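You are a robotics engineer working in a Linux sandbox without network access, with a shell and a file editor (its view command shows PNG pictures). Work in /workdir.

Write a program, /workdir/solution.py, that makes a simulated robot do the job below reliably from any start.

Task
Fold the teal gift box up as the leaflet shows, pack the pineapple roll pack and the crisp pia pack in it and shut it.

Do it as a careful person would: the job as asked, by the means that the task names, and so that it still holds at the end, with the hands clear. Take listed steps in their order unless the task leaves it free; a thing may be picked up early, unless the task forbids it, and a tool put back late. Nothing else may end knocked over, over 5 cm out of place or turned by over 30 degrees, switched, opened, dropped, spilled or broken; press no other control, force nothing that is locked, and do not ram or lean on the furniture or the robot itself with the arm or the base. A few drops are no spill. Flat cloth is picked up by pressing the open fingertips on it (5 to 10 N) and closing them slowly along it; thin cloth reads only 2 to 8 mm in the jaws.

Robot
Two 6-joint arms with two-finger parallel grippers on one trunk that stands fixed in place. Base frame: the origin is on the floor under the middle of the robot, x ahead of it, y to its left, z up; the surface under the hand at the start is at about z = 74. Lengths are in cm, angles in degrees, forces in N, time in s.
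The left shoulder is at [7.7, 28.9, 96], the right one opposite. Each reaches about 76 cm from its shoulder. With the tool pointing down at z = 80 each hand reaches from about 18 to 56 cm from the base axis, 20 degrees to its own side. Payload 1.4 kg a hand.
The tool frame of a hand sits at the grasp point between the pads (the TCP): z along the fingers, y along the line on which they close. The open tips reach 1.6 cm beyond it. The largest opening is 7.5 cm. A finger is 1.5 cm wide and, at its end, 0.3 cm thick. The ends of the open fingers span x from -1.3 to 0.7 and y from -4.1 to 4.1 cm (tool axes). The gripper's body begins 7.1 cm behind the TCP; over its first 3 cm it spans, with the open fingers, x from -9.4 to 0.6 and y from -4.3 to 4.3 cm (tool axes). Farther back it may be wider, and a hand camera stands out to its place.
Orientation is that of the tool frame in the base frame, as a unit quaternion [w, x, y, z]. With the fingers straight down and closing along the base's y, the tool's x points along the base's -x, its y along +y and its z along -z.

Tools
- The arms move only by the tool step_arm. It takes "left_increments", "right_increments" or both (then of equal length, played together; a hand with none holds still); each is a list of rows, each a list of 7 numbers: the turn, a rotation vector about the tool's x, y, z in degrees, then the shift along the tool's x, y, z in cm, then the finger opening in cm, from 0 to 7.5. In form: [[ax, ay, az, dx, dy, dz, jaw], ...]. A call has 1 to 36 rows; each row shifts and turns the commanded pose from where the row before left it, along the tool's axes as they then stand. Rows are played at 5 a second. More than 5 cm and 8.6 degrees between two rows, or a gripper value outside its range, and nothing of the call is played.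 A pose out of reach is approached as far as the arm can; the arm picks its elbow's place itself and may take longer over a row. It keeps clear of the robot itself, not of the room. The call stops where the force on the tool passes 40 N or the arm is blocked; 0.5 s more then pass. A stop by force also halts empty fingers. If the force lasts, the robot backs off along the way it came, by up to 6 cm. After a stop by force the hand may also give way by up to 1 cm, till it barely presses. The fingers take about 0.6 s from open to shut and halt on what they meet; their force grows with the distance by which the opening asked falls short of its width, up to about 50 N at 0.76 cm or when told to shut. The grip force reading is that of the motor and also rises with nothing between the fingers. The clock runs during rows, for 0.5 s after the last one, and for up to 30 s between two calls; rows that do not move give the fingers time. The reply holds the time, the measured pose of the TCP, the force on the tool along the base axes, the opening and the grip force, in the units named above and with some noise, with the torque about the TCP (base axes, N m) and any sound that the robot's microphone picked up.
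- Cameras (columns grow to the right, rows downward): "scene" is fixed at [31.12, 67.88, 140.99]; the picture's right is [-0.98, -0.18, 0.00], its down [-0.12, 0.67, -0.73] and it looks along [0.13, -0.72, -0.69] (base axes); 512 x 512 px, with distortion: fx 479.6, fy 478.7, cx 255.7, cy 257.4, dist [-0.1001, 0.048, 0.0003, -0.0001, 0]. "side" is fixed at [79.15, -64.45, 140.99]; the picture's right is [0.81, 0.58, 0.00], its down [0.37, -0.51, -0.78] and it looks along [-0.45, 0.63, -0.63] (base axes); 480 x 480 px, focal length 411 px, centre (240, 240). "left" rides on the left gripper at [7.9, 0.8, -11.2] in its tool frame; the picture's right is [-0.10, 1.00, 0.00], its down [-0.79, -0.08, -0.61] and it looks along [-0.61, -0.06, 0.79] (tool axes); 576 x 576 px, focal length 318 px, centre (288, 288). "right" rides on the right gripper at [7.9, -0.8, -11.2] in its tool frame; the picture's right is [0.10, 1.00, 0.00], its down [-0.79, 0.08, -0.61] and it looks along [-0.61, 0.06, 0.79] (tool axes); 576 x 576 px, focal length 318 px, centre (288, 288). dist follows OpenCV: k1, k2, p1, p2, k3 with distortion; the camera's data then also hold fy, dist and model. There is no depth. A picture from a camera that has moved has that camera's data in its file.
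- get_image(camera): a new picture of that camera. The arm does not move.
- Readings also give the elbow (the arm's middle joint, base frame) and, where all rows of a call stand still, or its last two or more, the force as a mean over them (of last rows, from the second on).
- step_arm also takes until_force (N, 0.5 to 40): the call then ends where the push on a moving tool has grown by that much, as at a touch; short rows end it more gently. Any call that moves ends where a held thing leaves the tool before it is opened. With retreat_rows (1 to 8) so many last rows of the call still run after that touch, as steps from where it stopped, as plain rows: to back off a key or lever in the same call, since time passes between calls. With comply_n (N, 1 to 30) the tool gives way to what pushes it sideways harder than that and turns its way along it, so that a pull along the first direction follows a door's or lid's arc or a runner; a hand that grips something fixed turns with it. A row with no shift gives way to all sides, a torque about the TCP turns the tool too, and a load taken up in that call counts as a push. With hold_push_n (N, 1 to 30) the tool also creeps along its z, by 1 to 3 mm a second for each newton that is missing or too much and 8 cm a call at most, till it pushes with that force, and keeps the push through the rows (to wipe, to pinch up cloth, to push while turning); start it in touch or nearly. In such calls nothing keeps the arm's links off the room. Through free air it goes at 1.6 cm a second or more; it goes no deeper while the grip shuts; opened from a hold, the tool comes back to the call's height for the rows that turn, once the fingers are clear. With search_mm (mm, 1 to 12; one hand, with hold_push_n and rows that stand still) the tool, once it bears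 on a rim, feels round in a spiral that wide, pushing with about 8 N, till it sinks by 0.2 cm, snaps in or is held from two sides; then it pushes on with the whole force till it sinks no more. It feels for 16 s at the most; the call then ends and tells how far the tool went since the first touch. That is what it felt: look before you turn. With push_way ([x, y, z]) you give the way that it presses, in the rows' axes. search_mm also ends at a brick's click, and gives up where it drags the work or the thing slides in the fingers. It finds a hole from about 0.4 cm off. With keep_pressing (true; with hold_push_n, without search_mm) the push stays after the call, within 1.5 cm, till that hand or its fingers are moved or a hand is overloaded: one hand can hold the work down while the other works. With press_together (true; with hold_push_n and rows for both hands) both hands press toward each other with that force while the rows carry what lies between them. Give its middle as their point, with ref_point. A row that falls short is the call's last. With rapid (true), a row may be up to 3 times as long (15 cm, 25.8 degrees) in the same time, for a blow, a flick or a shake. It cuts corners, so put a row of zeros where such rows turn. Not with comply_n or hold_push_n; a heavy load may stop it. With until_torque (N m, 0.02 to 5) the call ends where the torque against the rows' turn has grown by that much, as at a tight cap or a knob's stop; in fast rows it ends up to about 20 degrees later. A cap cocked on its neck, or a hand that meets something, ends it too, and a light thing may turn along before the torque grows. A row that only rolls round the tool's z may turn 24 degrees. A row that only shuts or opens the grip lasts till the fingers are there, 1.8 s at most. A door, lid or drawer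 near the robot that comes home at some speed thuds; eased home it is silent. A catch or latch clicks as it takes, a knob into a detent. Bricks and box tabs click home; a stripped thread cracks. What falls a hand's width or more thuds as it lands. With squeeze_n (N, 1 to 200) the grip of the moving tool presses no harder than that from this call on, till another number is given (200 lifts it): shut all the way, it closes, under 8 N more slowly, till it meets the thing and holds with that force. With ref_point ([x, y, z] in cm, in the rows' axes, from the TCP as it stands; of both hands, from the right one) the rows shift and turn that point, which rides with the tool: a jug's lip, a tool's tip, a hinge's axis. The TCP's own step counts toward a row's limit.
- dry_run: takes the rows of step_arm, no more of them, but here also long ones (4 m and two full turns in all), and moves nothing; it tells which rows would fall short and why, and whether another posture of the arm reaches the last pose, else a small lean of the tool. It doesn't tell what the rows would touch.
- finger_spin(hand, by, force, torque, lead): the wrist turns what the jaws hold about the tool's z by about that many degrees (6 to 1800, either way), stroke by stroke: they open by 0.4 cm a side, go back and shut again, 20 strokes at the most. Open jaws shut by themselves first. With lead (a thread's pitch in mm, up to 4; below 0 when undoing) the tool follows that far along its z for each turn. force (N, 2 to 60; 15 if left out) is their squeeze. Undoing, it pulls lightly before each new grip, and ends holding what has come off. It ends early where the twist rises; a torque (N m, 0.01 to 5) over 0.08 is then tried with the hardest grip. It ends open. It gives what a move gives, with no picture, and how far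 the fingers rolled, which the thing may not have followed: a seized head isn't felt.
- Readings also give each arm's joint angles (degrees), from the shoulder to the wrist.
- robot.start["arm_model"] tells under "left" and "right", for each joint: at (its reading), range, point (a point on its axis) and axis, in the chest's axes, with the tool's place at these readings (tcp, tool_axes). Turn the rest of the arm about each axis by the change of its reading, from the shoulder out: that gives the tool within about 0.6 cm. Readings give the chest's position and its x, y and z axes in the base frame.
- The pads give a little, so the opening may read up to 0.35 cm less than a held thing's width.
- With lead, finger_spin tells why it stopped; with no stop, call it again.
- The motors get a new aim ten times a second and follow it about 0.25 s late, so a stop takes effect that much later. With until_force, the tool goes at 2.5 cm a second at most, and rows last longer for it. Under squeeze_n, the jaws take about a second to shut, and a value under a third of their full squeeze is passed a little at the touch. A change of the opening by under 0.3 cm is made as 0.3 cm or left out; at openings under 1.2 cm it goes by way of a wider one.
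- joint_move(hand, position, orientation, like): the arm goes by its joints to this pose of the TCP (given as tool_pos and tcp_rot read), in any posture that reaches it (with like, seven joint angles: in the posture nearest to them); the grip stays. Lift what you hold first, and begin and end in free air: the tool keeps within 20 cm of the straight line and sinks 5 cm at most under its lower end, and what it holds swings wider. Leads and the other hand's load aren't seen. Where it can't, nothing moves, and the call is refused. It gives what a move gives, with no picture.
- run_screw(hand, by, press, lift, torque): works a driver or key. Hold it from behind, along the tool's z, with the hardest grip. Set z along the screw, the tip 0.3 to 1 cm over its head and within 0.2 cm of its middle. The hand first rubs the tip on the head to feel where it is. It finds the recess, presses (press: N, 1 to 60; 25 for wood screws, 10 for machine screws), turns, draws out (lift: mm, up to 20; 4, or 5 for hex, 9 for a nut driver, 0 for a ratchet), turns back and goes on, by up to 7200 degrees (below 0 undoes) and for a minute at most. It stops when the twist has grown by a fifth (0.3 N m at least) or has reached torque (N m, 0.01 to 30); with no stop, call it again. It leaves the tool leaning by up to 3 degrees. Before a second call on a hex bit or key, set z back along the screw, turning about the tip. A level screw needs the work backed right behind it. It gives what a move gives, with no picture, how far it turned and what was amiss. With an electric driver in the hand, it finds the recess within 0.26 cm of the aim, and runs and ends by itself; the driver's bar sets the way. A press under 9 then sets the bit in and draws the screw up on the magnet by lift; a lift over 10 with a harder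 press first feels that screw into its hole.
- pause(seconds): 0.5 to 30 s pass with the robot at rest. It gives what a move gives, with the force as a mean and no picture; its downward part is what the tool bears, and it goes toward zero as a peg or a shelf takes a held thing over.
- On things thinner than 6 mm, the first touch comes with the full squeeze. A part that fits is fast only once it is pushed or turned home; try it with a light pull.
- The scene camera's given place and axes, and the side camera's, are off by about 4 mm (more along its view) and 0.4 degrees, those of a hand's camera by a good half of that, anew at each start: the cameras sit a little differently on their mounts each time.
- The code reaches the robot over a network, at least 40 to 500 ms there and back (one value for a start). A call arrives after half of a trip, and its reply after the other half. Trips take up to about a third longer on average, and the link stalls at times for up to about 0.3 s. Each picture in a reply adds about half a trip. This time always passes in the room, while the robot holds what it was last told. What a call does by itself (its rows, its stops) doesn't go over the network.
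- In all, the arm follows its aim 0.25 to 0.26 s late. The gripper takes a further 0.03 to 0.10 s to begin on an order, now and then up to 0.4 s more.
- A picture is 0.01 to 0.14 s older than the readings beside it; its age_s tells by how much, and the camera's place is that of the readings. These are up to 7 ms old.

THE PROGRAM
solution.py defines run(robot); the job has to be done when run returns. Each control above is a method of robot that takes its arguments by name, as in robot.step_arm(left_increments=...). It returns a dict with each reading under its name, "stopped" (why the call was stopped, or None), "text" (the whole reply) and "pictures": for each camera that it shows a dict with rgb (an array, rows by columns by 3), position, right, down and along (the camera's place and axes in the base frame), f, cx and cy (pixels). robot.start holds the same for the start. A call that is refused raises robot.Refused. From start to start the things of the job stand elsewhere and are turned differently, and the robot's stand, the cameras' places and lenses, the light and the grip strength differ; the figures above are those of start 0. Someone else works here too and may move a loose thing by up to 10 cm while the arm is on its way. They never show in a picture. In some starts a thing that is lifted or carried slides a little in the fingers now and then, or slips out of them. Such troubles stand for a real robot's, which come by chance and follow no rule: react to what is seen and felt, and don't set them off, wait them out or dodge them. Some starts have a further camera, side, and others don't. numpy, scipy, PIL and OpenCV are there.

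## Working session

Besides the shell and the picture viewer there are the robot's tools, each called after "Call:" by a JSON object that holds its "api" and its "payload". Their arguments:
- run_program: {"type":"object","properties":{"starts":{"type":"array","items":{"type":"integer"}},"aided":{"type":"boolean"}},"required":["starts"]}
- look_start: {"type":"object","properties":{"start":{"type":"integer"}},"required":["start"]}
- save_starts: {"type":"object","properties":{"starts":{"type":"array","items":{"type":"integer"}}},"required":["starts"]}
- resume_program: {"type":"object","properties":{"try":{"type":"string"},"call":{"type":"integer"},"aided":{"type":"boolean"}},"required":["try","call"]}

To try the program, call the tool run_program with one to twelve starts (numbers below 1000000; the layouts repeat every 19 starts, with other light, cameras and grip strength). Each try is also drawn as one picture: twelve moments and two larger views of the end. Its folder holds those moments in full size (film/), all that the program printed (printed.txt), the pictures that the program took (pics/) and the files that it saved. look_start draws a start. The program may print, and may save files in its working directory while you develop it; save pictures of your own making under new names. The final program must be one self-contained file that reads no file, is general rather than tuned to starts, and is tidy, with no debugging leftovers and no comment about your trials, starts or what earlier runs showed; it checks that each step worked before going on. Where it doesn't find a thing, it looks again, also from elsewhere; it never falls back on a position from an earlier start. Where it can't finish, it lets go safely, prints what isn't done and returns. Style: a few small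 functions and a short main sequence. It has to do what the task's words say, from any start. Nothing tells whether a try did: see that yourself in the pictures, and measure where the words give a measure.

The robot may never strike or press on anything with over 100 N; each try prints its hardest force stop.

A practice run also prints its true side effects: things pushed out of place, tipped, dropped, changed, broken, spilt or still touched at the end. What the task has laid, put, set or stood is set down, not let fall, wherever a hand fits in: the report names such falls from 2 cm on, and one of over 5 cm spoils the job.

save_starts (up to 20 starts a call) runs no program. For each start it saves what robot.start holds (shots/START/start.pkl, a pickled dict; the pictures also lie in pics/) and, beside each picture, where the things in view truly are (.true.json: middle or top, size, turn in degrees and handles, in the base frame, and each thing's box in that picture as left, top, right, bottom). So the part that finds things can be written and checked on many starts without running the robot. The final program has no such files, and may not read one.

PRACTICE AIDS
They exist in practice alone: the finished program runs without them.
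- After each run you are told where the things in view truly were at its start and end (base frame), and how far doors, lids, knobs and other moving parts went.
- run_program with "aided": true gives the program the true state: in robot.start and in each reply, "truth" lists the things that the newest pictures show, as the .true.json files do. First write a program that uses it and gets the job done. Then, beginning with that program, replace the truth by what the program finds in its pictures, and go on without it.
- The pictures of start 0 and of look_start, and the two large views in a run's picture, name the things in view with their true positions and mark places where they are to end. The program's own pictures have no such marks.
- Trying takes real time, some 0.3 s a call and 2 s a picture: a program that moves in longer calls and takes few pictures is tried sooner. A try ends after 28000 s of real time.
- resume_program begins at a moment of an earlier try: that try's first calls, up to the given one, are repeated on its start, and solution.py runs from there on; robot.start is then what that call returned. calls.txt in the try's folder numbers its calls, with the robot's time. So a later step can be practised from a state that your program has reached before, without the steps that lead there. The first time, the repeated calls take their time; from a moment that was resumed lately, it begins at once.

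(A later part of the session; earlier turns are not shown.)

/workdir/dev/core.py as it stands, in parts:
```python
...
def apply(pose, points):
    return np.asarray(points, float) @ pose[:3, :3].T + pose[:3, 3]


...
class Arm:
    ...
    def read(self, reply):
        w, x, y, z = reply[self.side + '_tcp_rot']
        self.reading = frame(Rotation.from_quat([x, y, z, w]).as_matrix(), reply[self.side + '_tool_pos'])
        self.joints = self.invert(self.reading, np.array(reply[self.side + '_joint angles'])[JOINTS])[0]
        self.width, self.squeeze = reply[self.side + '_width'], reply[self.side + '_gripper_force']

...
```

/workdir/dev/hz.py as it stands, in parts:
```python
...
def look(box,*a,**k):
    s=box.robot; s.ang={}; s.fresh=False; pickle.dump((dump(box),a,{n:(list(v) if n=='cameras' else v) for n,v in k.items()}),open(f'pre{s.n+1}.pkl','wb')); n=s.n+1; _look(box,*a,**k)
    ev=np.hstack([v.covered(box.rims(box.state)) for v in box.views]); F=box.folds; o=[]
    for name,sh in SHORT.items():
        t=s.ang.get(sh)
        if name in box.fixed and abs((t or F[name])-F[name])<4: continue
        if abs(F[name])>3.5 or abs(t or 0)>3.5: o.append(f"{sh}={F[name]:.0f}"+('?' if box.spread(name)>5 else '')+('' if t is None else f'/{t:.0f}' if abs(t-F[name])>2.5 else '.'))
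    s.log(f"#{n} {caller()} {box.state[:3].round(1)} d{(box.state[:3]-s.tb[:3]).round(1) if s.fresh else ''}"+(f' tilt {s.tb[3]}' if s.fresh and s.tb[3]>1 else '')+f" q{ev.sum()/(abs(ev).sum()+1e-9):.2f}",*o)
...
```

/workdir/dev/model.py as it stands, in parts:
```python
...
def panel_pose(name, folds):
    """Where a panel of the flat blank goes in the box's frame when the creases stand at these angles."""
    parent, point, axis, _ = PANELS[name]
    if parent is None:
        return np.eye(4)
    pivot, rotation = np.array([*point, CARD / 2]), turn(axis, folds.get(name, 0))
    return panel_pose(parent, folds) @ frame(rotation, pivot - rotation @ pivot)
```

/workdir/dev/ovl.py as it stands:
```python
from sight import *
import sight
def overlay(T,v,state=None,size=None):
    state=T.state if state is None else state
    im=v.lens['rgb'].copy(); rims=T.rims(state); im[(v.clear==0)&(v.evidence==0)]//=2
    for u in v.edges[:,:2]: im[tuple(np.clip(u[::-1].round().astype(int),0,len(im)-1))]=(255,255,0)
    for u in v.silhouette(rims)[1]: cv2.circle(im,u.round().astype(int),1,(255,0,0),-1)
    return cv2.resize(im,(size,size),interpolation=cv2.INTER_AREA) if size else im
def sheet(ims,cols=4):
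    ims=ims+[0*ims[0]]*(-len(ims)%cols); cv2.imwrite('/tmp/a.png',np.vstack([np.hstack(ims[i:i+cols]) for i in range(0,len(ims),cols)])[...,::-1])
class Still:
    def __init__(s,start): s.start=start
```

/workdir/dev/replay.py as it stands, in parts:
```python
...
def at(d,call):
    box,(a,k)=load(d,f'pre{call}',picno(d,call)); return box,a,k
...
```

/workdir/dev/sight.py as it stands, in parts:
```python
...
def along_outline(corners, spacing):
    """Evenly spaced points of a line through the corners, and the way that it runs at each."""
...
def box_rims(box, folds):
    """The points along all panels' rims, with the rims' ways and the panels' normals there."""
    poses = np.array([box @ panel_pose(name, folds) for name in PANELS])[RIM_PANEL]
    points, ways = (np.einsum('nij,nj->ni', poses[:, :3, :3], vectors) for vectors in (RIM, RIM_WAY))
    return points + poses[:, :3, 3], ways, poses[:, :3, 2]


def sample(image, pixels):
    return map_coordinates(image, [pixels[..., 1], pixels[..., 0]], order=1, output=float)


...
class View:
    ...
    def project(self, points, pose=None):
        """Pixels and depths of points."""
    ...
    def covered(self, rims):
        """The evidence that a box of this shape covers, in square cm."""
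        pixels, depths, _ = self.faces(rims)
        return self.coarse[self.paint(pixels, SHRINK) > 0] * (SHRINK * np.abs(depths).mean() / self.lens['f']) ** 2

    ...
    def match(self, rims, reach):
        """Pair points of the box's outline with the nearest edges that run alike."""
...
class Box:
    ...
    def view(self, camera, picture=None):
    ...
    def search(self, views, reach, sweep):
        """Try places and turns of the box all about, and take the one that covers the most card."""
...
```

```bash
cd /workdir && cat dev/sight.py
```

```text
from model import *
from scipy.ndimage import map_coordinates
from scipy.spatial import cKDTree

FOLDS = list(PANELS)[1:]
FINGER = np.array([(.55, 4.49, -1), (.55, 4.03, 1.55), (.55, 3.76, 1.6), (-.3, 3.74, 1.6), (-2, 3.74, -.3)])
PACK_CORNERS = np.mgrid[-5:6:10, -2.6:3:5.2, 0:2:1.8].reshape(3, -1).T
SLIDE = {'x': 1.2, 'y': 1.2, 'yaw': 4}
SHRINK = 3


def twist(numbers):
    return frame(turn(numbers[3:6], 1), numbers[:3])


def place(x, y, yaw):
    return frame(turn(EZ, yaw), (x, y, TABLE))


def along_outline(corners, spacing):
    """Evenly spaced points of a line through the corners, and the way that it runs at each."""
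    points, ways = [], []
    for a, b in zip(corners, corners[1:]):
        count = int(np.linalg.norm(b - a) / spacing) + 1
        points += [a + (b - a) * (i + .5) / count for i in range(count)]
        ways += count * [(b - a) / np.linalg.norm(b - a)]
    return np.array(points), np.array(ways)


RIMS = [along_outline(np.array([(x, y, CARD / 2) for x, y in outline + outline[:1]]), .7) for *_, outline in PANELS.values()]
RIM, RIM_WAY = map(np.vstack, zip(*RIMS))
RIM_PANEL = np.repeat(np.arange(len(RIMS)), [len(points) for points, _ in RIMS])


def box_rims(box, folds):
    """The points along all panels' rims, with the rims' ways and the panels' normals there."""
    poses = np.array([box @ panel_pose(name, folds) for name in PANELS])[RIM_PANEL]
    points, ways = (np.einsum('nij,nj->ni', poses[:, :3, :3], vectors) for vectors in (RIM, RIM_WAY))
    return points + poses[:, :3, 3], ways, poses[:, :3, 2]


def sample(image, pixels):
    return map_coordinates(image, [pixels[..., 1], pixels[..., 0]], order=1, output=float)


def square_to(ways):
    return ways[:, ::-1] * [1, -1] / (np.linalg.norm(ways, axis=1, keepdims=True) + 1e-9)


class View:
    """A picture with its camera."""

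    def __init__(self, camera, picture):
        self.camera, self.lens = camera, picture
        axes = np.array([picture['right'], picture['down'], picture['along']]).T
        self.given = self.pose = frame(Rotation.from_matrix(axes).as_matrix(), picture['position'])
        self.red, self.green, self.blue = cv2.GaussianBlur(picture['rgb'].astype(np.float32), (0, 0), .7).transpose(2, 0, 1) + 8

    def project(self, points, pose=None):
        """Pixels and depths of points."""
        pose, lens = self.pose if pose is None else pose, self.lens
        local = (points - pose[:3, 3]) @ pose[:3, :3]
        rays = local[..., :2] / np.maximum(local[..., 2:], .5)
        if 'dist' in lens:
            radius = np.minimum((rays ** 2).sum(-1, keepdims=True), 1)
            rays = rays * (1 + lens['dist'][0] * radius + lens['dist'][1] * radius ** 2)
        return rays * (lens['f'], lens.get('fy', lens['f'])) + (lens['cx'] - .5, lens['cy'] - .5), local[..., 2]

    def sort_pixels(self, hiding):
        """Tell card (1) from what lies beside it (-1); the dark hands, and what is round the hiding points, are neither (0)."""
        teal = (self.green > 1.43 * self.red) & (self.blue < 1.3 * self.green)
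        teal = cv2.morphologyEx(teal.astype(np.uint8), cv2.MORPH_OPEN, np.ones((3, 3)))
        self.clear = (np.maximum(self.red, self.green) > 78).astype(np.uint8)
        for pixel, depth in zip(*self.project(hiding)):
            if depth > 7:
                cv2.circle(self.clear, pixel.astype(int), int(5.5 * self.lens['f'] / depth), 0, -1)
        self.evidence = np.where(teal, 1, -1. * self.clear).astype(np.float32)
        self.coarse = cv2.resize(self.evidence, None, fx=1 / SHRINK, fy=1 / SHRINK, interpolation=cv2.INTER_AREA)
        self.trace_edges(teal)

    def trace_edges(self, teal):
        """Where the card ends against something other than the robot, finer than a pixel."""
        contours = [line[:, 0] for line in cv2.findContours(teal, cv2.RETR_LIST, cv2.CHAIN_APPROX_NONE)[0] if len(line) > 30]
        points = np.vstack(contours + [np.zeros((1, 2))])
        normals = square_to(np.vstack([np.roll(line, 3, 0) - np.roll(line, -3, 0) for line in contours] + [np.zeros((1, 2))]))
        across = points[:, None] + normals[:, None] * np.arange(-3, 7.1, .5)[:, None]
        red, green = sample(self.red, across) + 1e-6, sample(self.green, across)
        tint = green - red * (green[:, 14:].sum(1) / red[:, 14:].sum(1))[:, None]
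        share = np.clip(tint[:, 1:14] / np.maximum(tint[:, :2].mean(1, keepdims=True), 1), 0, 1)
        keep = (sample(self.clear, across[:, 17]) > .5) & (tint[:, :2].mean(1) > .25 * green[:, :2].mean(1))
        self.edges = np.c_[points + normals * (share.sum(1, keepdims=True) / 2 - 2.75), normals][keep]

    def faces(self, rims, pose=None):
        """Pixels and depths of the rims of those faces of the card that are turned to the camera."""
        points, _, normals = rims
        eye = (self.pose if pose is None else pose)[:3, 3]
        side = np.sign(((eye - points) * normals).sum(1, keepdims=True))
        return *self.project(points + side * normals * CARD / 2, pose), side

    def paint(self, pixels, shrink=1):
        mask = np.zeros((self.coarse if shrink > 1 else self.evidence).shape, np.uint8)
        corners = (((pixels + .5) / shrink - .5) * 8).astype(np.int32)
        for number in range(len(PANELS)):
            cv2.fillPoly(mask, [corners[RIM_PANEL == number]], 1, shift=3)
        return mask

    def covered(self, rims):
        """The evidence that a box of this shape covers, in square cm."""
        pixels, depths, _ = self.faces(rims)
        return self.coarse[self.paint(pixels, SHRINK) > 0] * (SHRINK * np.abs(depths).mean() / self.lens['f']) ** 2

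    def silhouette(self, rims):
        """The rim points that lie on the box's outline in the picture: numbers, pixels, outward normals and depths."""
        pixels, depths, side = self.faces(rims)
        normals = side * square_to(self.faces((rims[0] + .01 * rims[1], *rims[1:]))[0] - pixels)
        mask, size = self.paint(pixels), np.array(self.evidence.shape[::-1])
        covered = sample(mask, pixels[:, None] + normals[:, None] * np.array([-3, -1.5, 2.5, 5, 8])[:, None]) > .5
        shown = (covered == [1, 1, 0, 0, 0]).all(1) & (depths > 5) & ((pixels > 8) & (pixels < size - 8)).all(1)
        return np.flatnonzero(shown), pixels[shown], normals[shown], depths[shown]

    def match(self, rims, reach):
        """Pair points of the box's outline with the nearest edges that run alike."""
        numbers, pixels, normals, depths = self.silhouette(rims)
        scale = np.array([1, 1, 1.5 * reach, 1.5 * reach])
        distances, nearest = cKDTree(self.edges * scale).query(np.c_[pixels, normals] * scale)
        near = distances < reach
        return numbers[near], self.edges[nearest[near], :2], normals[near], np.hypot(1, .12 * self.lens['f'] / depths[near])


def finger_mount(views, mount):
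    """Correct a hand camera's place on the gripper by where it sees the open fingers."""
    light = np.log(np.percentile([view.green for view in views], 70, axis=0))
    points, ways = along_outline(FINGER, .15)
    points, ways = np.r_[points, points * (1, -1, 1)], np.r_[ways, ways * (-1, 1, -1)]
    normals = square_to(views[0].project(points + .01 * ways, mount)[0] - views[0].project(points, mount)[0])
    grid = np.mgrid[-5:6, -5:6, -5:6].reshape(3, -1).T
    for step in .12, .03:
        pixels = views[0].project(points - step * grid[:, None], mount)[0]
        contrast = np.minimum(sample(light, pixels - 1.5 * normals) - sample(light, pixels + 1.5 * normals), .7)
        mount = frame(origin=step * grid[contrast.sum(1).argmax()]) @ mount
    return mount


class Box:
    """What is known of the box's place and creases and of the cameras' errors: a mean and its covariance."""
    ARM_ERROR = [1, .5, .6, 4, 2, 2.5, 1.8, .5, .4] + 3 * [.13] + 3 * [.22]
    STAND_ERROR = 3 * [.5] + 3 * [.45] + 3 * [0] + 3 * [.04] + 3 * [.03]

    def __init__(self, robot, hands):
        self.robot, self.hands = robot, {hand.side: hand for hand in hands}
        self.cameras = list(robot.start['pictures'])
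        self.mounts = {side: np.linalg.inv(hand.reading) @ View(side, robot.start['pictures'][side]).given for side, hand in self.hands.items()}
        self.given_mounts = dict(self.mounts)
        self.names = ['x', 'y', 'yaw', *FOLDS, *[(camera, i) for camera in self.cameras for i in range(15)]]
        self.prior = np.hstack([np.zeros(3 + len(FOLDS))] + [self.ARM_ERROR if camera in self.hands else self.STAND_ERROR for camera in self.cameras])
        self.state, self.covariance = np.zeros(len(self.names)), np.diag(self.prior ** 2)
        self.views, self.fixed, self.filled = [], set(), False

    def __getitem__(self, name):
        return self.state[self.names.index(name)]

    def spread(self, name):
        i = self.names.index(name)
        return np.sqrt(self.covariance[i, i])

    def doubt(self, name, spread, expected=None):
        """Forget what was seen of a number, which is now thought to be about as expected."""
        i = self.names.index(name)
        self.covariance[i] = self.covariance[:, i] = 0
        self.covariance[i, i] = spread ** 2
        self.state[i] = self.state[i] if expected is None else expected

    def fix(self, folds):
        """These creases are locked from now on."""
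        self.fixed |= set(folds)
        for name, angle in folds.items():
            self.doubt(name, 0, angle)

    @property
    def pose(self):
        return place(*self.state[:3])

    @property
    def folds(self):
        return dict(zip(FOLDS, self.state[3:]))

    def height(self, name):
        """How high the middle of a panel stands over the table."""
        return apply(panel_pose(name, self.folds), (*np.mean(PANELS[name][3], 0), CARD / 2))[2]

    def holds(self, pose):
        """Whether a place lies over the box's base."""
        return (np.abs(np.linalg.inv(self.pose) @ pose)[:2, 3] < (6, 8)).all()

    def rims(self, state):
        return box_rims(place(*state[:3]), dict(zip(FOLDS, state[3:])))

    def camera_pose(self, view, state):
        error, slop = np.split(state[self.names.index((view.camera, 0)):][:15], [9])
        if view.camera in self.hands:
            return self.hands[view.camera].true_pose(view.joints, error) @ self.mounts[view.camera] @ twist(slop)
        return view.given @ twist(error) @ twist(slop)

    def view(self, camera, picture=None):
        view = View(camera, picture or self.robot.get_image(camera=camera)['pictures'][camera])
        if camera in self.hands:
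            hand = self.hands[camera]
            view.joints = hand.invert(view.given @ np.linalg.inv(self.given_mounts[camera]), hand.joints)[0]
        strain = 4 if camera in self.hands and self.hands[camera].push.any() else 1
        for i in range(9, 15):
            self.doubt((camera, i), strain * self.prior[self.names.index((camera, i))], 0)
        view.pose = self.camera_pose(view, self.state)
        contents = [apply(self.pose, (0, 0, 2))] if self.filled else []
        view.sort_pixels(np.vstack([hand.links() for side, hand in self.hands.items() if side != camera] + contents))
        return view

    def search(self, views, reach, sweep):
        """Try places and turns of the box all about, and take the one that covers the most card."""
        for view in views:
            view.pose = self.camera_pose(view, self.state)
        inner = box_rims(np.eye(4), self.folds)[0]
        inner = np.vstack([.7 * inner[RIM_PANEL == i] + .3 * inner[RIM_PANEL == i].mean(0) for i in range(len(PANELS))])[::5]
        for step, reach, sweep in (2.5, reach, sweep), (.8, 3, 12):
            shifts = np.mgrid[-reach:reach + .1:step, -reach:reach + .1:step, 0:1].reshape(3, -1).T
            turns, scores = np.arange(-sweep, sweep + 1, 4 * step), []
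            for yaw in turns:
                points = apply(place(*self.state[:3] + (0, 0, yaw)), inner) + shifts[:, None]
                scores.append(sum(sample(view.coarse, view.project(points)[0] / SHRINK).sum(1) for view in views))
            best_turn, best_shift = np.unravel_index(np.argmax(scores), np.shape(scores))
            self.state[:3] += (*shifts[best_shift, :2], turns[best_turn])

    def scan(self, views):
        """A rough fit by area, one doubtful number after the other."""
        spreads = np.sqrt(np.diag(self.covariance))
        doubtful = [i for i in np.argsort(-spreads) if i < 3 + len(FOLDS) and spreads[i] > (.5 if i < 2 else 2 if i == 2 else 5)]

        def merit(state):
            rims = self.rims(state)
            return sum(view.covered(rims).sum() for view in views) - (((state - self.state)[doubtful] / spreads[doubtful]) ** 2).sum() / 2

        state = self.state.copy()
        for steps in np.linspace(-3, 3, 9), np.linspace(-1.2, 1.2, 7), np.linspace(-.4, .4, 5):
            for i in doubtful:
                state = max(state + np.outer(steps * spreads[i], np.eye(len(state))[i]), key=merit)
        return state

    def offsets(self, views, matches, state):
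        """How far each matched point of the outline lies outside its edge, in units of the edge's noise."""
        rims = self.rims(state)
        return np.hstack([((view.faces([part[numbers] for part in rims], self.camera_pose(view, state))[0] - edges) * normals).sum(1) / noise
                          for view, (numbers, edges, normals, noise) in zip(views, matches)])

    def fit(self, views, reaches=(16, 10, 6, 4, 3)):
        """Weigh the pictures' edges against what was known before."""
        live = np.flatnonzero(np.diag(self.covariance) > 0)
        known, state = np.linalg.inv(self.covariance[np.ix_(live, live)]), self.scan(views)
        for reach in reaches:
            rims = self.rims(state)
            for view in views:
                view.pose = self.camera_pose(view, state)
            matches = [view.match(rims, reach) for view in views]
            offsets = self.offsets(views, matches, state)
            slope = np.array([self.offsets(views, matches, state + .01 * unit) - offsets for unit in np.eye(len(state))[live]]).T / .01
            change = np.zeros(len(live))
            for _ in range(6):
                weighted = slope.T * .25 / (1 + ((offsets + slope @ change) / (reach / 5)) ** 2)
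                information = weighted @ slope + known
                change = -np.linalg.solve(information, weighted @ offsets + known @ (state - self.state)[live])
            state[live] += change
        self.state, self.covariance[np.ix_(live, live)] = state, np.linalg.inv(information)

    def cover(self, state):
        rims = self.rims(state)
        return sum(view.covered(rims).sum() for view in self.views)

    def fits(self):
        """Whether the box covers card, and little else, in the last pictures."""
        evidence = np.hstack([view.covered(self.rims(self.state)) for view in self.views])
        return evidence.sum() > max(.7 * np.abs(evidence).sum(), 60)

    def photograph(self, cameras=None):
        self.views = [self.view(camera) for camera in cameras or self.cameras]

    def look(self, expected=None, loose=1., creep=2., reaches=(16, 10, 6, 4, 3), cameras=None):
        """Measure the box anew. It may have slid, its creases may have crept, and some should now be as expected."""
        self.photograph(cameras)
        expected = expected or {}
        for name in set(FOLDS) - self.fixed:
            self.doubt(name, 15 if name in expected else creep, expected.get(name))
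        for name, spread in SLIDE.items() if loose else ():
            self.doubt(name, loose * spread, expected.get(name))
        before = self.state.copy(), self.covariance.copy()
        self.fit(self.views, reaches)
        if not self.fits():
            near = self.state, self.covariance
            self.state, self.covariance = before
            self.search(self.views, 12.5, 40)
            for name, spread in SLIDE.items():
                self.doubt(name, spread)
            self.fit(self.views, reaches)
            if self.cover(self.state) < self.cover(near[0]) + 20:
                self.state, self.covariance = near

    def measure(self, name):
        """Check the angle of a flap that may stand before other card, by the bare brown of its cut edge."""
        points, ways = along_outline(np.array([(x, y, CARD / 2) for x, y in PANELS[name][3]]), .4)
        across = points[:, None] + np.cross(ways, EZ)[:, None] * np.array([.8, .3, .15, 0, -.15, -.3])[:, None]

        def brown(view, angle):
            pixels = view.project(apply(self.pose @ panel_pose(name, {**self.folds, name: angle}), across))[0]
            tint = sample(view.red, pixels) / np.maximum(sample(view.green, pixels), 1)
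            return np.clip(tint[:, 1:].max(1) - tint[:, 0] - .06, 0, .2) @ (sample(view.evidence, pixels[:, 0]) > .5)

        def merit(angle):
            rims = box_rims(self.pose, {**self.folds, name: angle})
            return sum(brown(view, angle) + .3 * view.covered(rims).sum() for view in self.views)

        best = max(range(-25, 125, 3), key=merit)
        if abs(best - self[name]) > 10:
            self.doubt(name, 3, best)

    def calibrate_hands(self, final=False):
        """Hand what is known of the arms' errors over to them."""
        for side, hand in self.hands.items():
            hand.error = np.array([self[side, i] for i in range(9)])
            hand.goal = hand.true_pose(hand.aim)
            for i in range(9 * final):
                self.doubt((side, i), 0)


def pack_evidence(view, colour):
    """Where a picture shows a pack of this colour (1), card that may hide it (a little under 0), or something else (-1)."""
    warm, purple = view.red / view.green, view.red * view.blue / view.green ** 2
    shown = (purple < .75) & (warm > .92) if colour == 'yellow' else (purple > 1.3) & (warm > 1.3)
    shown = cv2.medianBlur(shown.astype(np.uint8), 3)
    evidence = np.minimum(view.evidence, -.4 * view.evidence)
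    for contour in cv2.findContours(shown, cv2.RETR_EXTERNAL, cv2.CHAIN_APPROX_SIMPLE)[0]:
        cv2.fillConvexPoly(evidence, cv2.convexHull(contour), 1)
    return evidence


def pack_cover(views, evidences, pose):
    """The evidence that a pack at this pose covers, in square cm; near views count for more."""
    covered = []
    for view, evidence in zip(views, evidences):
        pixels, depths = view.project(apply(pose, PACK_CORNERS))
        mask = cv2.fillConvexPoly(np.zeros(evidence.shape, np.uint8), cv2.convexHull((8 * pixels).astype(np.int32)), 1, shift=3)
        covered.append(evidence[mask > 0] * (depths.min() > 3) * 25 * depths.mean() / view.lens['f'] ** 2)
    return np.hstack(covered)


def fit_pack(views, colour, pose, freedom=(5, 0, 1), least=.6):
    """Shift and turn a pack's pose until it fits the pictures; None if they do not show it there."""
    evidences = [pack_evidence(view, colour) for view in views]
    for step in 2, 1, .6, .3, .15, .07:
        for unit in np.diag([.5, .5, .5, 5, 5, 12])[list(freedom)]:
            trials = [pose @ twist(count * step * unit) for count in (0, -1, 1, -2, 2, -3, 3)]
            pose = max(trials, key=lambda trial: pack_cover(views, evidences, trial).sum())
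    covered = pack_cover(views, evidences, pose)
    return pose if covered.sum() > max(least * np.abs(covered).sum(), 6) else None


def find_pack(views, colour):
    """The pose of a pack that lies somewhere on the table, or None."""
    grid = np.mgrid[14:72:1., -62:63:1., TABLE + 1:TABLE + 2].transpose(1, 2, 3, 0)[:, :, 0]
    votes = sum(sample(np.maximum(pack_evidence(view, colour), -.3), view.project(grid)[0]) for view in views)
    x, y, _ = grid.reshape(-1, 3)[cv2.GaussianBlur(votes, (0, 0), 2).argmax()]
    return fit_pack(views, colour, place(x, y, 0), least=.45)
```

```bash
cd /workdir && cat dev/see.py; cat dev/pics.py; dev/py dev/see.py 126:30:694 126:30:731 126:30:769
```

```text
"""dev/py dev/see.py RUN:START:CALL ... : redo these looks and draw them"""
from replay import *
ims=[]
for x in sys.argv[1:]:
    r,s,c=x.split(':'); box,a,k=at(f'{r}_start{s}',int(c)); box.look(*a,**k); print(x,box.state[:3],{n:round(v) for n,v in box.folds.items() if abs(v)>5 and n not in box.fixed})
    ims+=[crop(box,v) for v in box.views]+[np.zeros((320,320,3),np.uint8)]*(4-len(box.views))
sheet(ims)
import sys,cv2,numpy as np
d=sys.argv[1]; ims=[cv2.resize(cv2.imread(f'/workdir/runs/{d}/pics/{n}.png'),(480,480)) for n in sys.argv[2:]]
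while len(ims)%3: ims.append(np.zeros_like(ims[0]))
cv2.imwrite('/tmp/a.png',np.vstack([np.hstack(ims[i:i+3]) for i in range(0,len(ims),3)]))
126:30:694 [43.25 -1.24  2.35] {'lid': 67, 'tuck': 117, 'left wing': 94, 'right wing': 94}
126:30:731 [42.41 -1.09 -0.73] {'lid': 68, 'tuck': 114, 'left wing': 98, 'right wing': 97}
126:30:769 [41.4  -1.06 -8.36] {'lid': 69, 'tuck': 115, 'left wing': 100, 'right wing': 97}
```

View /tmp/a.png

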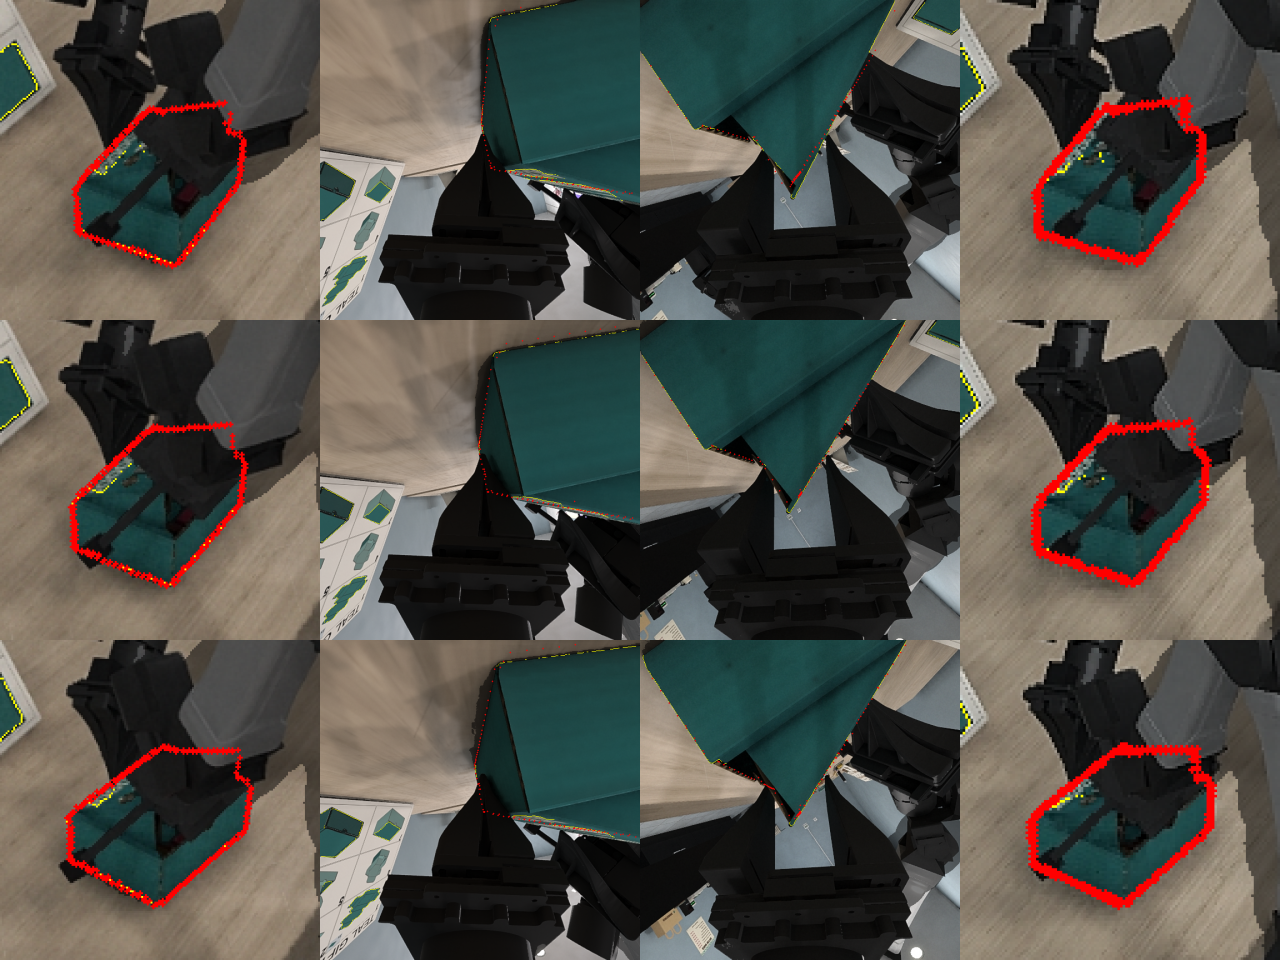

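```bash
cd /workdir && cat dev/replay.py; cat > /tmp/k.py <<'E'
import sys,re,glob; sys.path.insert(0,'/workdir/dev')
from replay import *
def merits(self,name):
    points, ways = along_outline(np.array([(x, y, CARD / 2) for x, y in PANELS[name][3]]), .4)
    across = points[:, None] + np.cross(ways, EZ)[:, None] * np.array([.8, .3, .15, 0, -.15, -.3])[:, None]
    def brown(view, angle):
        pixels = view.project(apply(self.pose @ panel_pose(name, {**self.folds, name: angle}), across))[0]
        tint = sample(view.red, pixels) / np.maximum(sample(view.green, pixels), 1)
        return np.clip(tint[:, 1:].max(1) - tint[:, 0] - .06, 0, .2) @ (sample(view.evidence, pixels[:, 0]) > .5)
    def merit(angle):
        rims = box_rims(self.pose, {**self.folds, name: angle})
        return sum(brown(view, angle) + .3 * view.covered(rims).sum() for view in self.views)
    best = max(range(-25, 125, 3), key=merit)
    return best,merit(best)-merit(self[name])
def one(x):
    d,c,t=x
    try:
        box,a,k=at(d,c); box.look(*a,**k); b,m=merits(box,'tuck')
    except Exception as e: return
    if abs(b-box['tuck'])>10 or t<85: print(d,c,'lid',round(box['lid']),'est',round(box['tuck']),'true',t,'best',b,'margin %.1f'%m,flush=True)
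X=[]
for f in sorted(glob.glob('/workdir/runs/1[12][0-9]_*/log.txt')):
    for l in open(f):
        m=re.match(r'#(\d+) \S*guide_tuck:.* tk=(-?\d+)\??(?:/(-?\d+))?',l)
        if m: X.append((f.split('/')[-2],int(m[1]),int(m[3] or m[2])))
print(len(X))
from multiprocessing import Pool
Pool(2).map(one,X)
E
time dev/py /tmp/k.py
```

```text
"""offline: a robot that serves a run's pictures from a given picture number on"""
import pickle,json,glob,sys
from job import *
from ovl import overlay,sheet
np.set_printoptions(precision=2,suppress=True,linewidth=220)
class Pics:
    def __init__(s,d,n): s.d,s.n=d,n
    def get_image(s,camera):
        f=next(f for f in sorted(glob.glob(f'{s.d}/pics/*_{camera}.png'),key=lambda f:int(f.split('/')[-1].split('_')[0])) if int(f.split('/')[-1].split('_')[0])>=s.n)
        s.n=int(f.split('/')[-1].split('_')[0])+1; p=json.load(open(f[:-3]+'json')); p['rgb']=cv2.imread(f)[...,::-1].copy(); return {'pictures':{camera:p}}
def load(d,name,n):
    d='/workdir/runs/'+d; o=pickle.load(open(f'{d}/{name}.pkl','rb')); box=pickle.loads(o[1] if name.startswith('at_') else o[0]); box.robot=Pics(d,n); return box,o[1:]
def picno(d,call):
    d='/workdir/runs/'+d; G=[int(l.split()[0]) for l in open(d+'/calls.txt') if 'get_image' in l]; P=sorted(int(f.split('/')[-1].split('_')[0]) for f in glob.glob(d+'/pics/*.png'))
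    return P[G.index(call)-len(G)]
def at(d,call):
    box,(a,k)=load(d,f'pre{call}',picno(d,call)); return box,a,k
def crop(box,v,size=320,r=17,state=None):
    im=overlay(box,v,state); m,z=v.project(apply(box.pose,(0,0,6))); r=int(min(r*v.lens['f']/z,len(im)//2)); m=np.clip(m,r,len(im)-r).astype(int)
    return cv2.resize(im[m[1]-r:m[1]+r,m[0]-r:m[0]+r],(size,size),interpolation=cv2.INTER_AREA)
102
111_start18 639 lid 40 est 127 true 134 best 116 margin 1.6
111_start15 643 lid 63 est 110 true 130 best 122 margin 0.8
111_start15 686 lid 33 est 123 true 64 best 65 margin 10.8
112_start11 679 lid 11 est 100 true 49 best 44 margin 28.3
112_start11 721 lid 9 est 127 true 49 best 47 margin 15.0
112_start11 761 lid 12 est 122 true 49 best 47 margin 4.3
112_start9 619 lid 8 est 121 true 49 best 47 margin 10.3
112_start17 630 lid 15 est 125 true 49 best 44 margin 12.2
112_start9 660 lid 9 est 115 true 49 best 47 margin 9.4
112_start17 651 lid 45 est 74 true 74 best 71 margin 4.0
112_start9 700 lid 10 est 120 true 49 best 47 margin 7.7
112_start17 681 lid 64 est 50 true 50 best 50 margin 0.5
112_start6 619 lid 10 est 119 true 50 best 47 margin 12.7
112_start6 660 lid 11 est 120 true 50 best 47 margin 2.0
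114_start6 660 lid 68 est 118 true 121 best 98 margin 0.5
123_start19 613 lid 13 est 98 true 49 best 44 margin 23.4
123_start19 634 lid 43 est 118 true 49 best 50 margin 25.2
112_start8 633 lid 13 est 122 true 50 best 44 margin 9.0
123_start19 661 lid 60 est 50 true 50 best 50 margin -0.1
123_start20 598 lid 26 est 115 true 101 best 104 margin 11.9
123_start28 639 lid 39 est 71 true 71 best 68 margin 0.1
123_start28 659 lid 62 est 54 true 54 best 50 margin 3.9
123_start21 680 lid 19 est 123 true 49 best 41 margin 9.6
123_start28 687 lid 74 est 117 true 51 best 41 margin 13.9
123_start21 700 lid 51 est 116 true 49 best 47 margin 22.4
123_start32 648 lid 18 est 120 true 48 best 47 margin 13.5
123_start21 726 lid 67 est 117 true 49 best 53 margin 17.5
123_start32 668 lid 53 est 116 true 48 best 44 margin 18.9
123_start24 648 lid 11 est 109 true 49 best 47 margin 23.7
123_start32 694 lid 69 est 116 true 48 best 62 margin 5.5
123_start24 668 lid 43 est 119 true 50 best 47 margin 24.7
123_start24 697 lid 61 est 48 true 48 best 47 margin 3.5
124_start24 665 lid 34 est 79 true 79 best 80 margin -0.1
124_start24 720 lid 44 est 117 true 52 best 53 margin 45.6
124_start24 779 lid 39 est 97 true 77 best 86 margin 3.8
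126_start30 694 lid 67 est 117 true 123 best 50 margin 4.1
126_start30 731 lid 68 est 114 true 121 best 50 margin 1.2
real	0m43.913s
user	1m18.583s
sys	0m0.824s
```

```bash
cd /workdir && grep -n '== ' runs/126_start22/log.txt | cut -c1-100; n=$(grep '== fill' runs/126_start22/log.txt | awk '{print $5}'); dev/ll 126 22 $n $((n+62)) | cut -c1-170
```

```text
1:== survey after call 0 t=0
17:== park_packs after call 28 t=36.1
46:== set_up after call 74 t=83.7
103:== lift_flaps after call 160 t=187.8
179:== raise_walls after call 268 t=343.4
228:== fold_ears after call 339 t=486.2
282:== fold_sides after call 420 t=608.0
354:== fill after call 527 t=752.9
509:== STOP could not put the pineapple roll pack in
528 slide:287 L at [4.4 13.8 11.5] err [-0.1 0.3 0.1] w 6.50/0 F [-4 -2 -1] gap 0.7
529 slide:288 L at [5.9 5.6 12.1] err [0.3 0.1 0.6] w 6.50/0 F [-4 0 0] gap 0.8
530 slide:289 L at [5.3 5.4 11.4] err [-0.3 -0.1 -0.1] w 6.50/0 F [0 0 1] gap 1.3
531 clamp:61 L at [5.3 5.5 11.1] err [-0.2 0 -0.4] w 0.22/52 F [-1 1 2] gap 1.1
532 slide:291 L at [4.1 5.3 11.3] err [0.4 0.1 -0.2] w 0.22/52 F [5 0 1] gap 0.7
533 slide:292 L at [3.7 5.2 11.3] err [-0.1 0 -0.2] w 0.22/53 F [4 0 -1] gap 1.0
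534 slide:293 L at [3.7 5.3 11.3] err [0 0 -0.2] w 6.55/0 F [1 0 0] gap 1.1
535 slide:294 L at [2.2 13.5 11.3] err [0 0.3 -0.2] w 6.55/0 F [-4 -2 0] gap 0.4
536 withdraw:53 L at [-9.4 24.3 23.3] err [0.2 0.1 0.3] w 7.34/0 F [-1 -1 -1] gap 0.7
#537 slide:296 [40.6 0 0.3] d[-0.6 0.3 0.3] q0.75 LW=13.
#540 packed:525 fit_pack yellow None true [38.7 39.3 74.9 0 0]
#544 seek_pack:120 find_pack yellow [37.8 39.4 74 -1] true [38.7 39.3 74.9 0 0]
545 take_pack:145 L at [-4.3 39.4 3.8] err [-0.3 0 -0.2] w 7.34/0 F [0 0 2] gap 0.5
546 take_pack:146 L at [-3.7 39.4 4.1] err [0.2 0 0.1] w 7.34/0 F [-2 -1 1] gap 0.9
547 take_pack:146 L at [-4 39.6 3.9] err [-0.1 0.2 -0.1] w 7.34/0 F [1 0 2] gap 0.6
#548 take_pack:148 fit_pack yellow None true [47.4 38.1 74.9 0 0]
549 take_pack:155 L at [-3.7 39.6 12.3] err [0.2 0.2 0.3] w 7.34/0 F [-1 -2 -2] gap 0.8
#553 seek_pack:120 find_pack yellow [46.8 38.8 74 0] true [47.4 38.1 74.9 0 0]
554 take_pack:145 L at [4.9 38.7 4] err [-0.1 0 0] w 7.34/0 F [0 0 2] gap 0.9
#555 take_pack:148 fit_pack yellow [46.7 38.6 74 0.8] true [47.4 38.1 74.9 0 0]
556 take_pack:150 L at [4.8 38.5 0.5] err [-0.1 0 0] w 7.34/0 F [1 1 1] gap 0.8
557 grip_gently:133 L at [4.9 38.5 0.5] err [0 0 0] w 5.83/0 F [0 0 2] gap 0.9
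558 grip_gently:134 L at [4.9 38.5 0.5] err [0 0 0] w 4.94/1 F [0 0 2] gap 0.9
559 put_pack:505 L at [-3.6 3.9 9] err [-0.2 -0.1 0] w 4.94/1 F [-2 3 -1] gap 0.3
560 put_pack:506 L at [-1.6 -0.1 8.2] err [-0.3 -0.1 0.1] w 4.94/0 F [-3 4 -1] gap 0.4
561 put_pack:507 L at [-1.3 0.1 8.2] err [0.1 0.1 0.1] w 4.94/0 F [-3 3 -1] gap 0.7
#562 put_pack:508 [40.5 -6.2 -0.9] d[-0.6 0.4 0.1] q0.86 LW=14.
#565 put_pack:509 fit_pack yellow None true [37.7 4.2 76.6 8 90]
566 back_off:72 L at [-1.3 6.2 8.2] err [0 -0.1 0] w 6.43/0 F [0 0 0] gap 0.2
567 back_off:72 L at [-3.5 6.2 14] err [-0.2 -0.1 0.4] w 7.49/0 F [0 0 -1] gap 1.0
568 withdraw:53 L at [-6.8 31.4 23] err [0.1 0.3 0] w 7.49/0 F [-4 -1 -2] gap 0.3
569 back_off:72 R at [-6.4 -18.7 22.9] err [0 0.1 0] w 7.49/0 F [1 -1 0] gap 0.2
570 back_off:72 R at [-7.5 -20.7 28] err [-0.2 0.2 -0.2] w 7.49/0 F [-2 2 -3] gap 0.6
571 withdraw:53 R at [-6.2 -18.9 22.7] err [0 0 -0.3] w 7.49/0 F [0 -2 1] gap 0.5
#572 fill:531 [40.5 -6.1 -0.8] d[-0.6 0.5 0.2] q0.70 LW=13.
#575 packed:525 fit_pack yellow [39.6 0.5 74.3 -43] true [37.7 4.2 76.6 8 90]
#579 seek_pack:120 find_pack yellow None true [37.7 4.2 76.6 8 90]
580 seek_pack:118 L at [-5.2 38.1 17.9] err [-0.1 0 -0.1] w 7.49/0 F [-3 -1 -1] gap 0.4 R at [-4.3 -26 18] err [-0.2 0 0] w 7.49/0 F [-4 1 -2] gap 0.5
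#584 seek_pack:120 find_pack yellow [37.8 3 74 15.6] true [37.7 4.2 76.6 8 90]
585 take_pack:145 L at [-4.4 8.5 3.9] err [-0.3 -0.1 -0.1] w 7.49/0 F [-1 0 2] gap 0.6
586 take_pack:146 L at [-3.9 8.8 4] err [0.2 0.1 0] w 7.49/0 F [2 -3 -1] gap 0.8
587 take_pack:146 L at [-4.2 8.7 3.8] err [-0.1 0 -0.2] w 7.49/0 F [3 -2 -1] gap 0.8
#588 take_pack:148 fit_pack yellow [39.1 4.5 74 21] true [37.7 4.2 76.6 8 90]
589 take_pack:155 L at [-4.2 8.5 12.1] err [0 -0.2 0.1] w 7.49/0 F [0 0 -1] gap 1.2
```

```bash
cd /workdir && ls runs/126_start22 | grep -v '^pre\|^at_'; sed -n '556,562p' runs/126_start22/calls.txt | cut -c1-200; grep -h 'put_pack:5[0-9]* fit_pack' runs/1[12]*/log.txt | wc -l;  grep -H 'put_pack:[0-9]* fit_pack' runs/1*/log.txt | awk '{t=$NF; sub(/\]/,"",t); if(t=="") t=$(NF-1); if (t+0>6) print}' | sed -E 's/ +/ /g; s/runs.//; s/.log.txt//' | cut -c1-150
```

```text
calls.txt
film
film.png
kin.pkl
log.txt
pics
printed.txt
solution.py
556 786.5 s step_arm
557 787.7 s step_arm
558 788.9 s step_arm
559 793.2 s step_arm
560 794.4 s step_arm
561 795.4 s step_arm
562 795.5 s get_image
31
126_start22:#565 fill>put_pack:509 fit_pack yellow None true [37.7 4.2 76.6 8. 90. ]
126_start29:#523 fill>put_pack:509 fit_pack yellow [41.3 1.2 81.6 -0.3] true [41.3 1.8 81.9 0. 10. ]
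126_start31:#556 fill>put_pack:509 fit_pack yellow [40.6 0.3 81.6 -0. ] true [39.4 0. 82. -1. 14. ]
126_start35:#501 fill>put_pack:509 fit_pack yellow [40.7 -0.1 81.6 -0.7] true [ 40.6 0.8 82. 179. 9. ]
```

```bash
cd /workdir && cat > /tmp/k.py <<'E'
import glob,re
for f in sorted(glob.glob('/workdir/runs/1[012]*/log.txt')):
    L=open(f).read().split('\n'); out=[]
    for i,l in enumerate(L):
        if re.search(r'put_pack:\d+ fit_pack',l):
            t=[float(x) for x in re.findall(r'-?[\d.]+',l.split('true')[1])]; col=l.split('fit_pack ')[1][:3]
            P=L[max(0,i-14):i]
            g=[p for p in P if 'grip_gently' in p and ' w ' in p]; w=re.search(r' w (\S+)',g[-1])[1] if g else ''; ga=re.search(r'at \[([^]]*)\]',g[-1])[1].split() if g else ''
            h=[p for p in P if 'put_pack' in p and ' at [' in p]; a=[float(x) for x in re.search(r'at \[([^]]*)\]',h[-1])[1].split()]
            b=re.search(r'\[([^]]*)\] d\[([^]]*)\]',L[i-1]); bx=float(b[1].split()[0])-float(b[2].split()[0]) if b else 0
            out.append(f"{col} w {w} gz {ga[-1] if ga else ''} tip-centre x {a[0]+bx-t[0]:.1f} z {74+a[2]-t[2]:.1f} tilt {t[4]:.0f}")
    if out: print(f.split('/')[-2],' | '.join(out))
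E
python3 /tmp/k.py
```

```text
105_start0 yel w 7.51/0 gz 17.8 tip-centre x -1.4 z -0.2 tilt 1 | red w 7.34/0 gz 22.9 tip-centre x -1.6 z -0.3 tilt 1
105_start2 yel w 7.48/0 gz 23. tip-centre x -1.4 z -0.2 tilt 1 | red w 5.12/4 gz 0.6 tip-centre x -1.6 z 0.0 tilt 1
105_start7 yel w 7.49/0 gz 22.9 tip-centre x -1.2 z -0.1 tilt 1 | red w 7.25/0 gz 22.8 tip-centre x -0.9 z 0.2 tilt 1
111_start10 yel w 7.50/0 gz 22.7 tip-centre x -1.4 z 0.0 tilt 2 | red w 5.16/4 gz 0.4 tip-centre x -1.8 z -0.2 tilt 1
111_start12 yel w 7.50/0 gz 17.9 tip-centre x -1.6 z -0.3 tilt 0 | red w 5.14/2 gz 0.4 tip-centre x -1.4 z -0.2 tilt 1
111_start15 yel w 7.50/0 gz 22.8 tip-centre x -1.2 z 0.0 tilt 1 | red w 5.15/2 gz 0.4 tip-centre x -1.3 z 0.0 tilt 2
111_start18 yel w 7.49/0 gz 22.8 tip-centre x -1.6 z -0.3 tilt 1 | red w 5.12/2 gz 0.6 tip-centre x -1.4 z -0.2 tilt 1
111_start3 yel w 7.49/0 gz 22.9 tip-centre x -0.4 z 0.0 tilt 2 | red w 7.33/0 gz 22.9 tip-centre x -1.6 z -0.1 tilt 1
111_start4 yel w 7.50/0 gz 23. tip-centre x -1.6 z -0.1 tilt 1 | red w 5.15/2 gz 0.5 tip-centre x -1.7 z -0.1 tilt 1
112_start11 yel w 7.50/0 gz 23. tip-centre x -1.7 z 0.0 tilt 1 | red w 5.15/2 gz 0.5 tip-centre x -1.6 z -0.1 tilt 1
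112_start17 yel w 7.50/0 gz 22.9 tip-centre x -0.7 z 0.2 tilt 2 | red w 7.26/0 gz 22.9 tip-centre x -1.5 z 0.0 tilt 2
112_start6 yel w 4.56/1 gz 0.4 tip-centre x -0.9 z 0.3 tilt 2 | red w 7.25/0 gz 22.8 tip-centre x -1.4 z -0.2 tilt 1
112_start8 yel w 7.50/0 gz 17.8 tip-centre x -1.4 z -0.1 tilt 1 | red w 5.14/2 gz 0.4 tip-centre x -1.4 z -0.2 tilt 1
112_start9 yel w 7.48/0 gz 23. tip-centre x -1.6 z -0.2 tilt 1 | red w 5.12/3 gz 0.5 tip-centre x -1.7 z 0.1 tilt 1
123_start19 yel w 4.80/1 gz 0.5 tip-centre x -1.7 z -0.3 tilt 1 | red w 5.16/2 gz 0.5 tip-centre x -1.4 z -0.1 tilt 1
123_start20 yel w 7.50/0 gz 22.8 tip-centre x -0.9 z 0.0 tilt 2 | red w 5.15/2 gz 0.4 tip-centre x -1.4 z -0.4 tilt 2
123_start21 yel w 4.91/1 gz 0.7 tip-centre x -1.3 z 0.0 tilt 0 | red w 5.12/4 gz 0.7 tip-centre x -1.5 z 0.0 tilt 2
123_start24 yel w 4.94/1 gz 0.5 tip-centre x -1.4 z 0.0 tilt 5 | red w 5.13/2 gz 0.6 tip-centre x -1.2 z 0.0 tilt 1
123_start26 yel w 7.48/0 gz 22.9 tip-centre x -1.6 z -0.1 tilt 1 | red w 5.13/2 gz 1. tip-centre x -0.7 z 0.8 tilt 3
123_start28 yel w 7.49/0 gz 22.8 tip-centre x -0.8 z -0.1 tilt 1 | red w 5.14/3 gz 0.6 tip-centre x -1.4 z 0.1 tilt 1
123_start32 yel w 7.49/0 gz 23. tip-centre x -1.4 z 0.0 tilt 4 | red w 5.15/2 gz 0.5 tip-centre x -1.7 z -0.3 tilt 0
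123_start33 yel w 4.92/1 gz 0.6 tip-centre x -1.1 z 0.1 tilt 2 | red w 5.12/2 gz 0.6 tip-centre x -1.5 z 0.0 tilt 1
126_start22 yel w 4.94/1 gz 0.5 tip-centre x 2.1 z 5.6 tilt 90
126_start23 yel w 4.83/1 gz 0.6 tip-centre x -1.3 z -0.1 tilt 1 | red w 7.44/0 gz 22.9 tip-centre x -1.4 z 0.0 tilt 1
126_start25 yel w 4.88/2 gz 0.5 tip-centre x -1.4 z -0.1 tilt 4 | red w 7.25/0 gz 22.9 tip-centre x -1.3 z -0.1 tilt 1
126_start27 yel w 7.48/0 gz 17.9 tip-centre x -1.2 z -0.1 tilt 4 | red w 7.32/0 gz 22.9 tip-centre x -1.3 z 0.0 tilt 1
126_start29 yel w 7.49/0 gz 22.9 tip-centre x -1.6 z 0.1 tilt 10 | red w 5.14/2 gz 0.5 tip-centre x -1.3 z -0.3 tilt 1
126_start30 yel w 7.48/0 gz 22.9 tip-centre x -1.1 z -0.2 tilt 2 | red w 5.13/2 gz 0.5 tip-centre x -1.5 z -0.3 tilt 1
126_start31 yel w 7.47/0 gz 22.7 tip-centre x -1.0 z 0.2 tilt 14 | red w 5.13/4 gz 0.4 tip-centre x -1.4 z -0.4 tilt 1
126_start35 yel w 4.92/1 gz 0.4 tip-centre x -1.4 z 0.0 tilt 9 | red w 5.13/3 gz 0.5 tip-centre x -1.4 z -0.1 tilt 1
```

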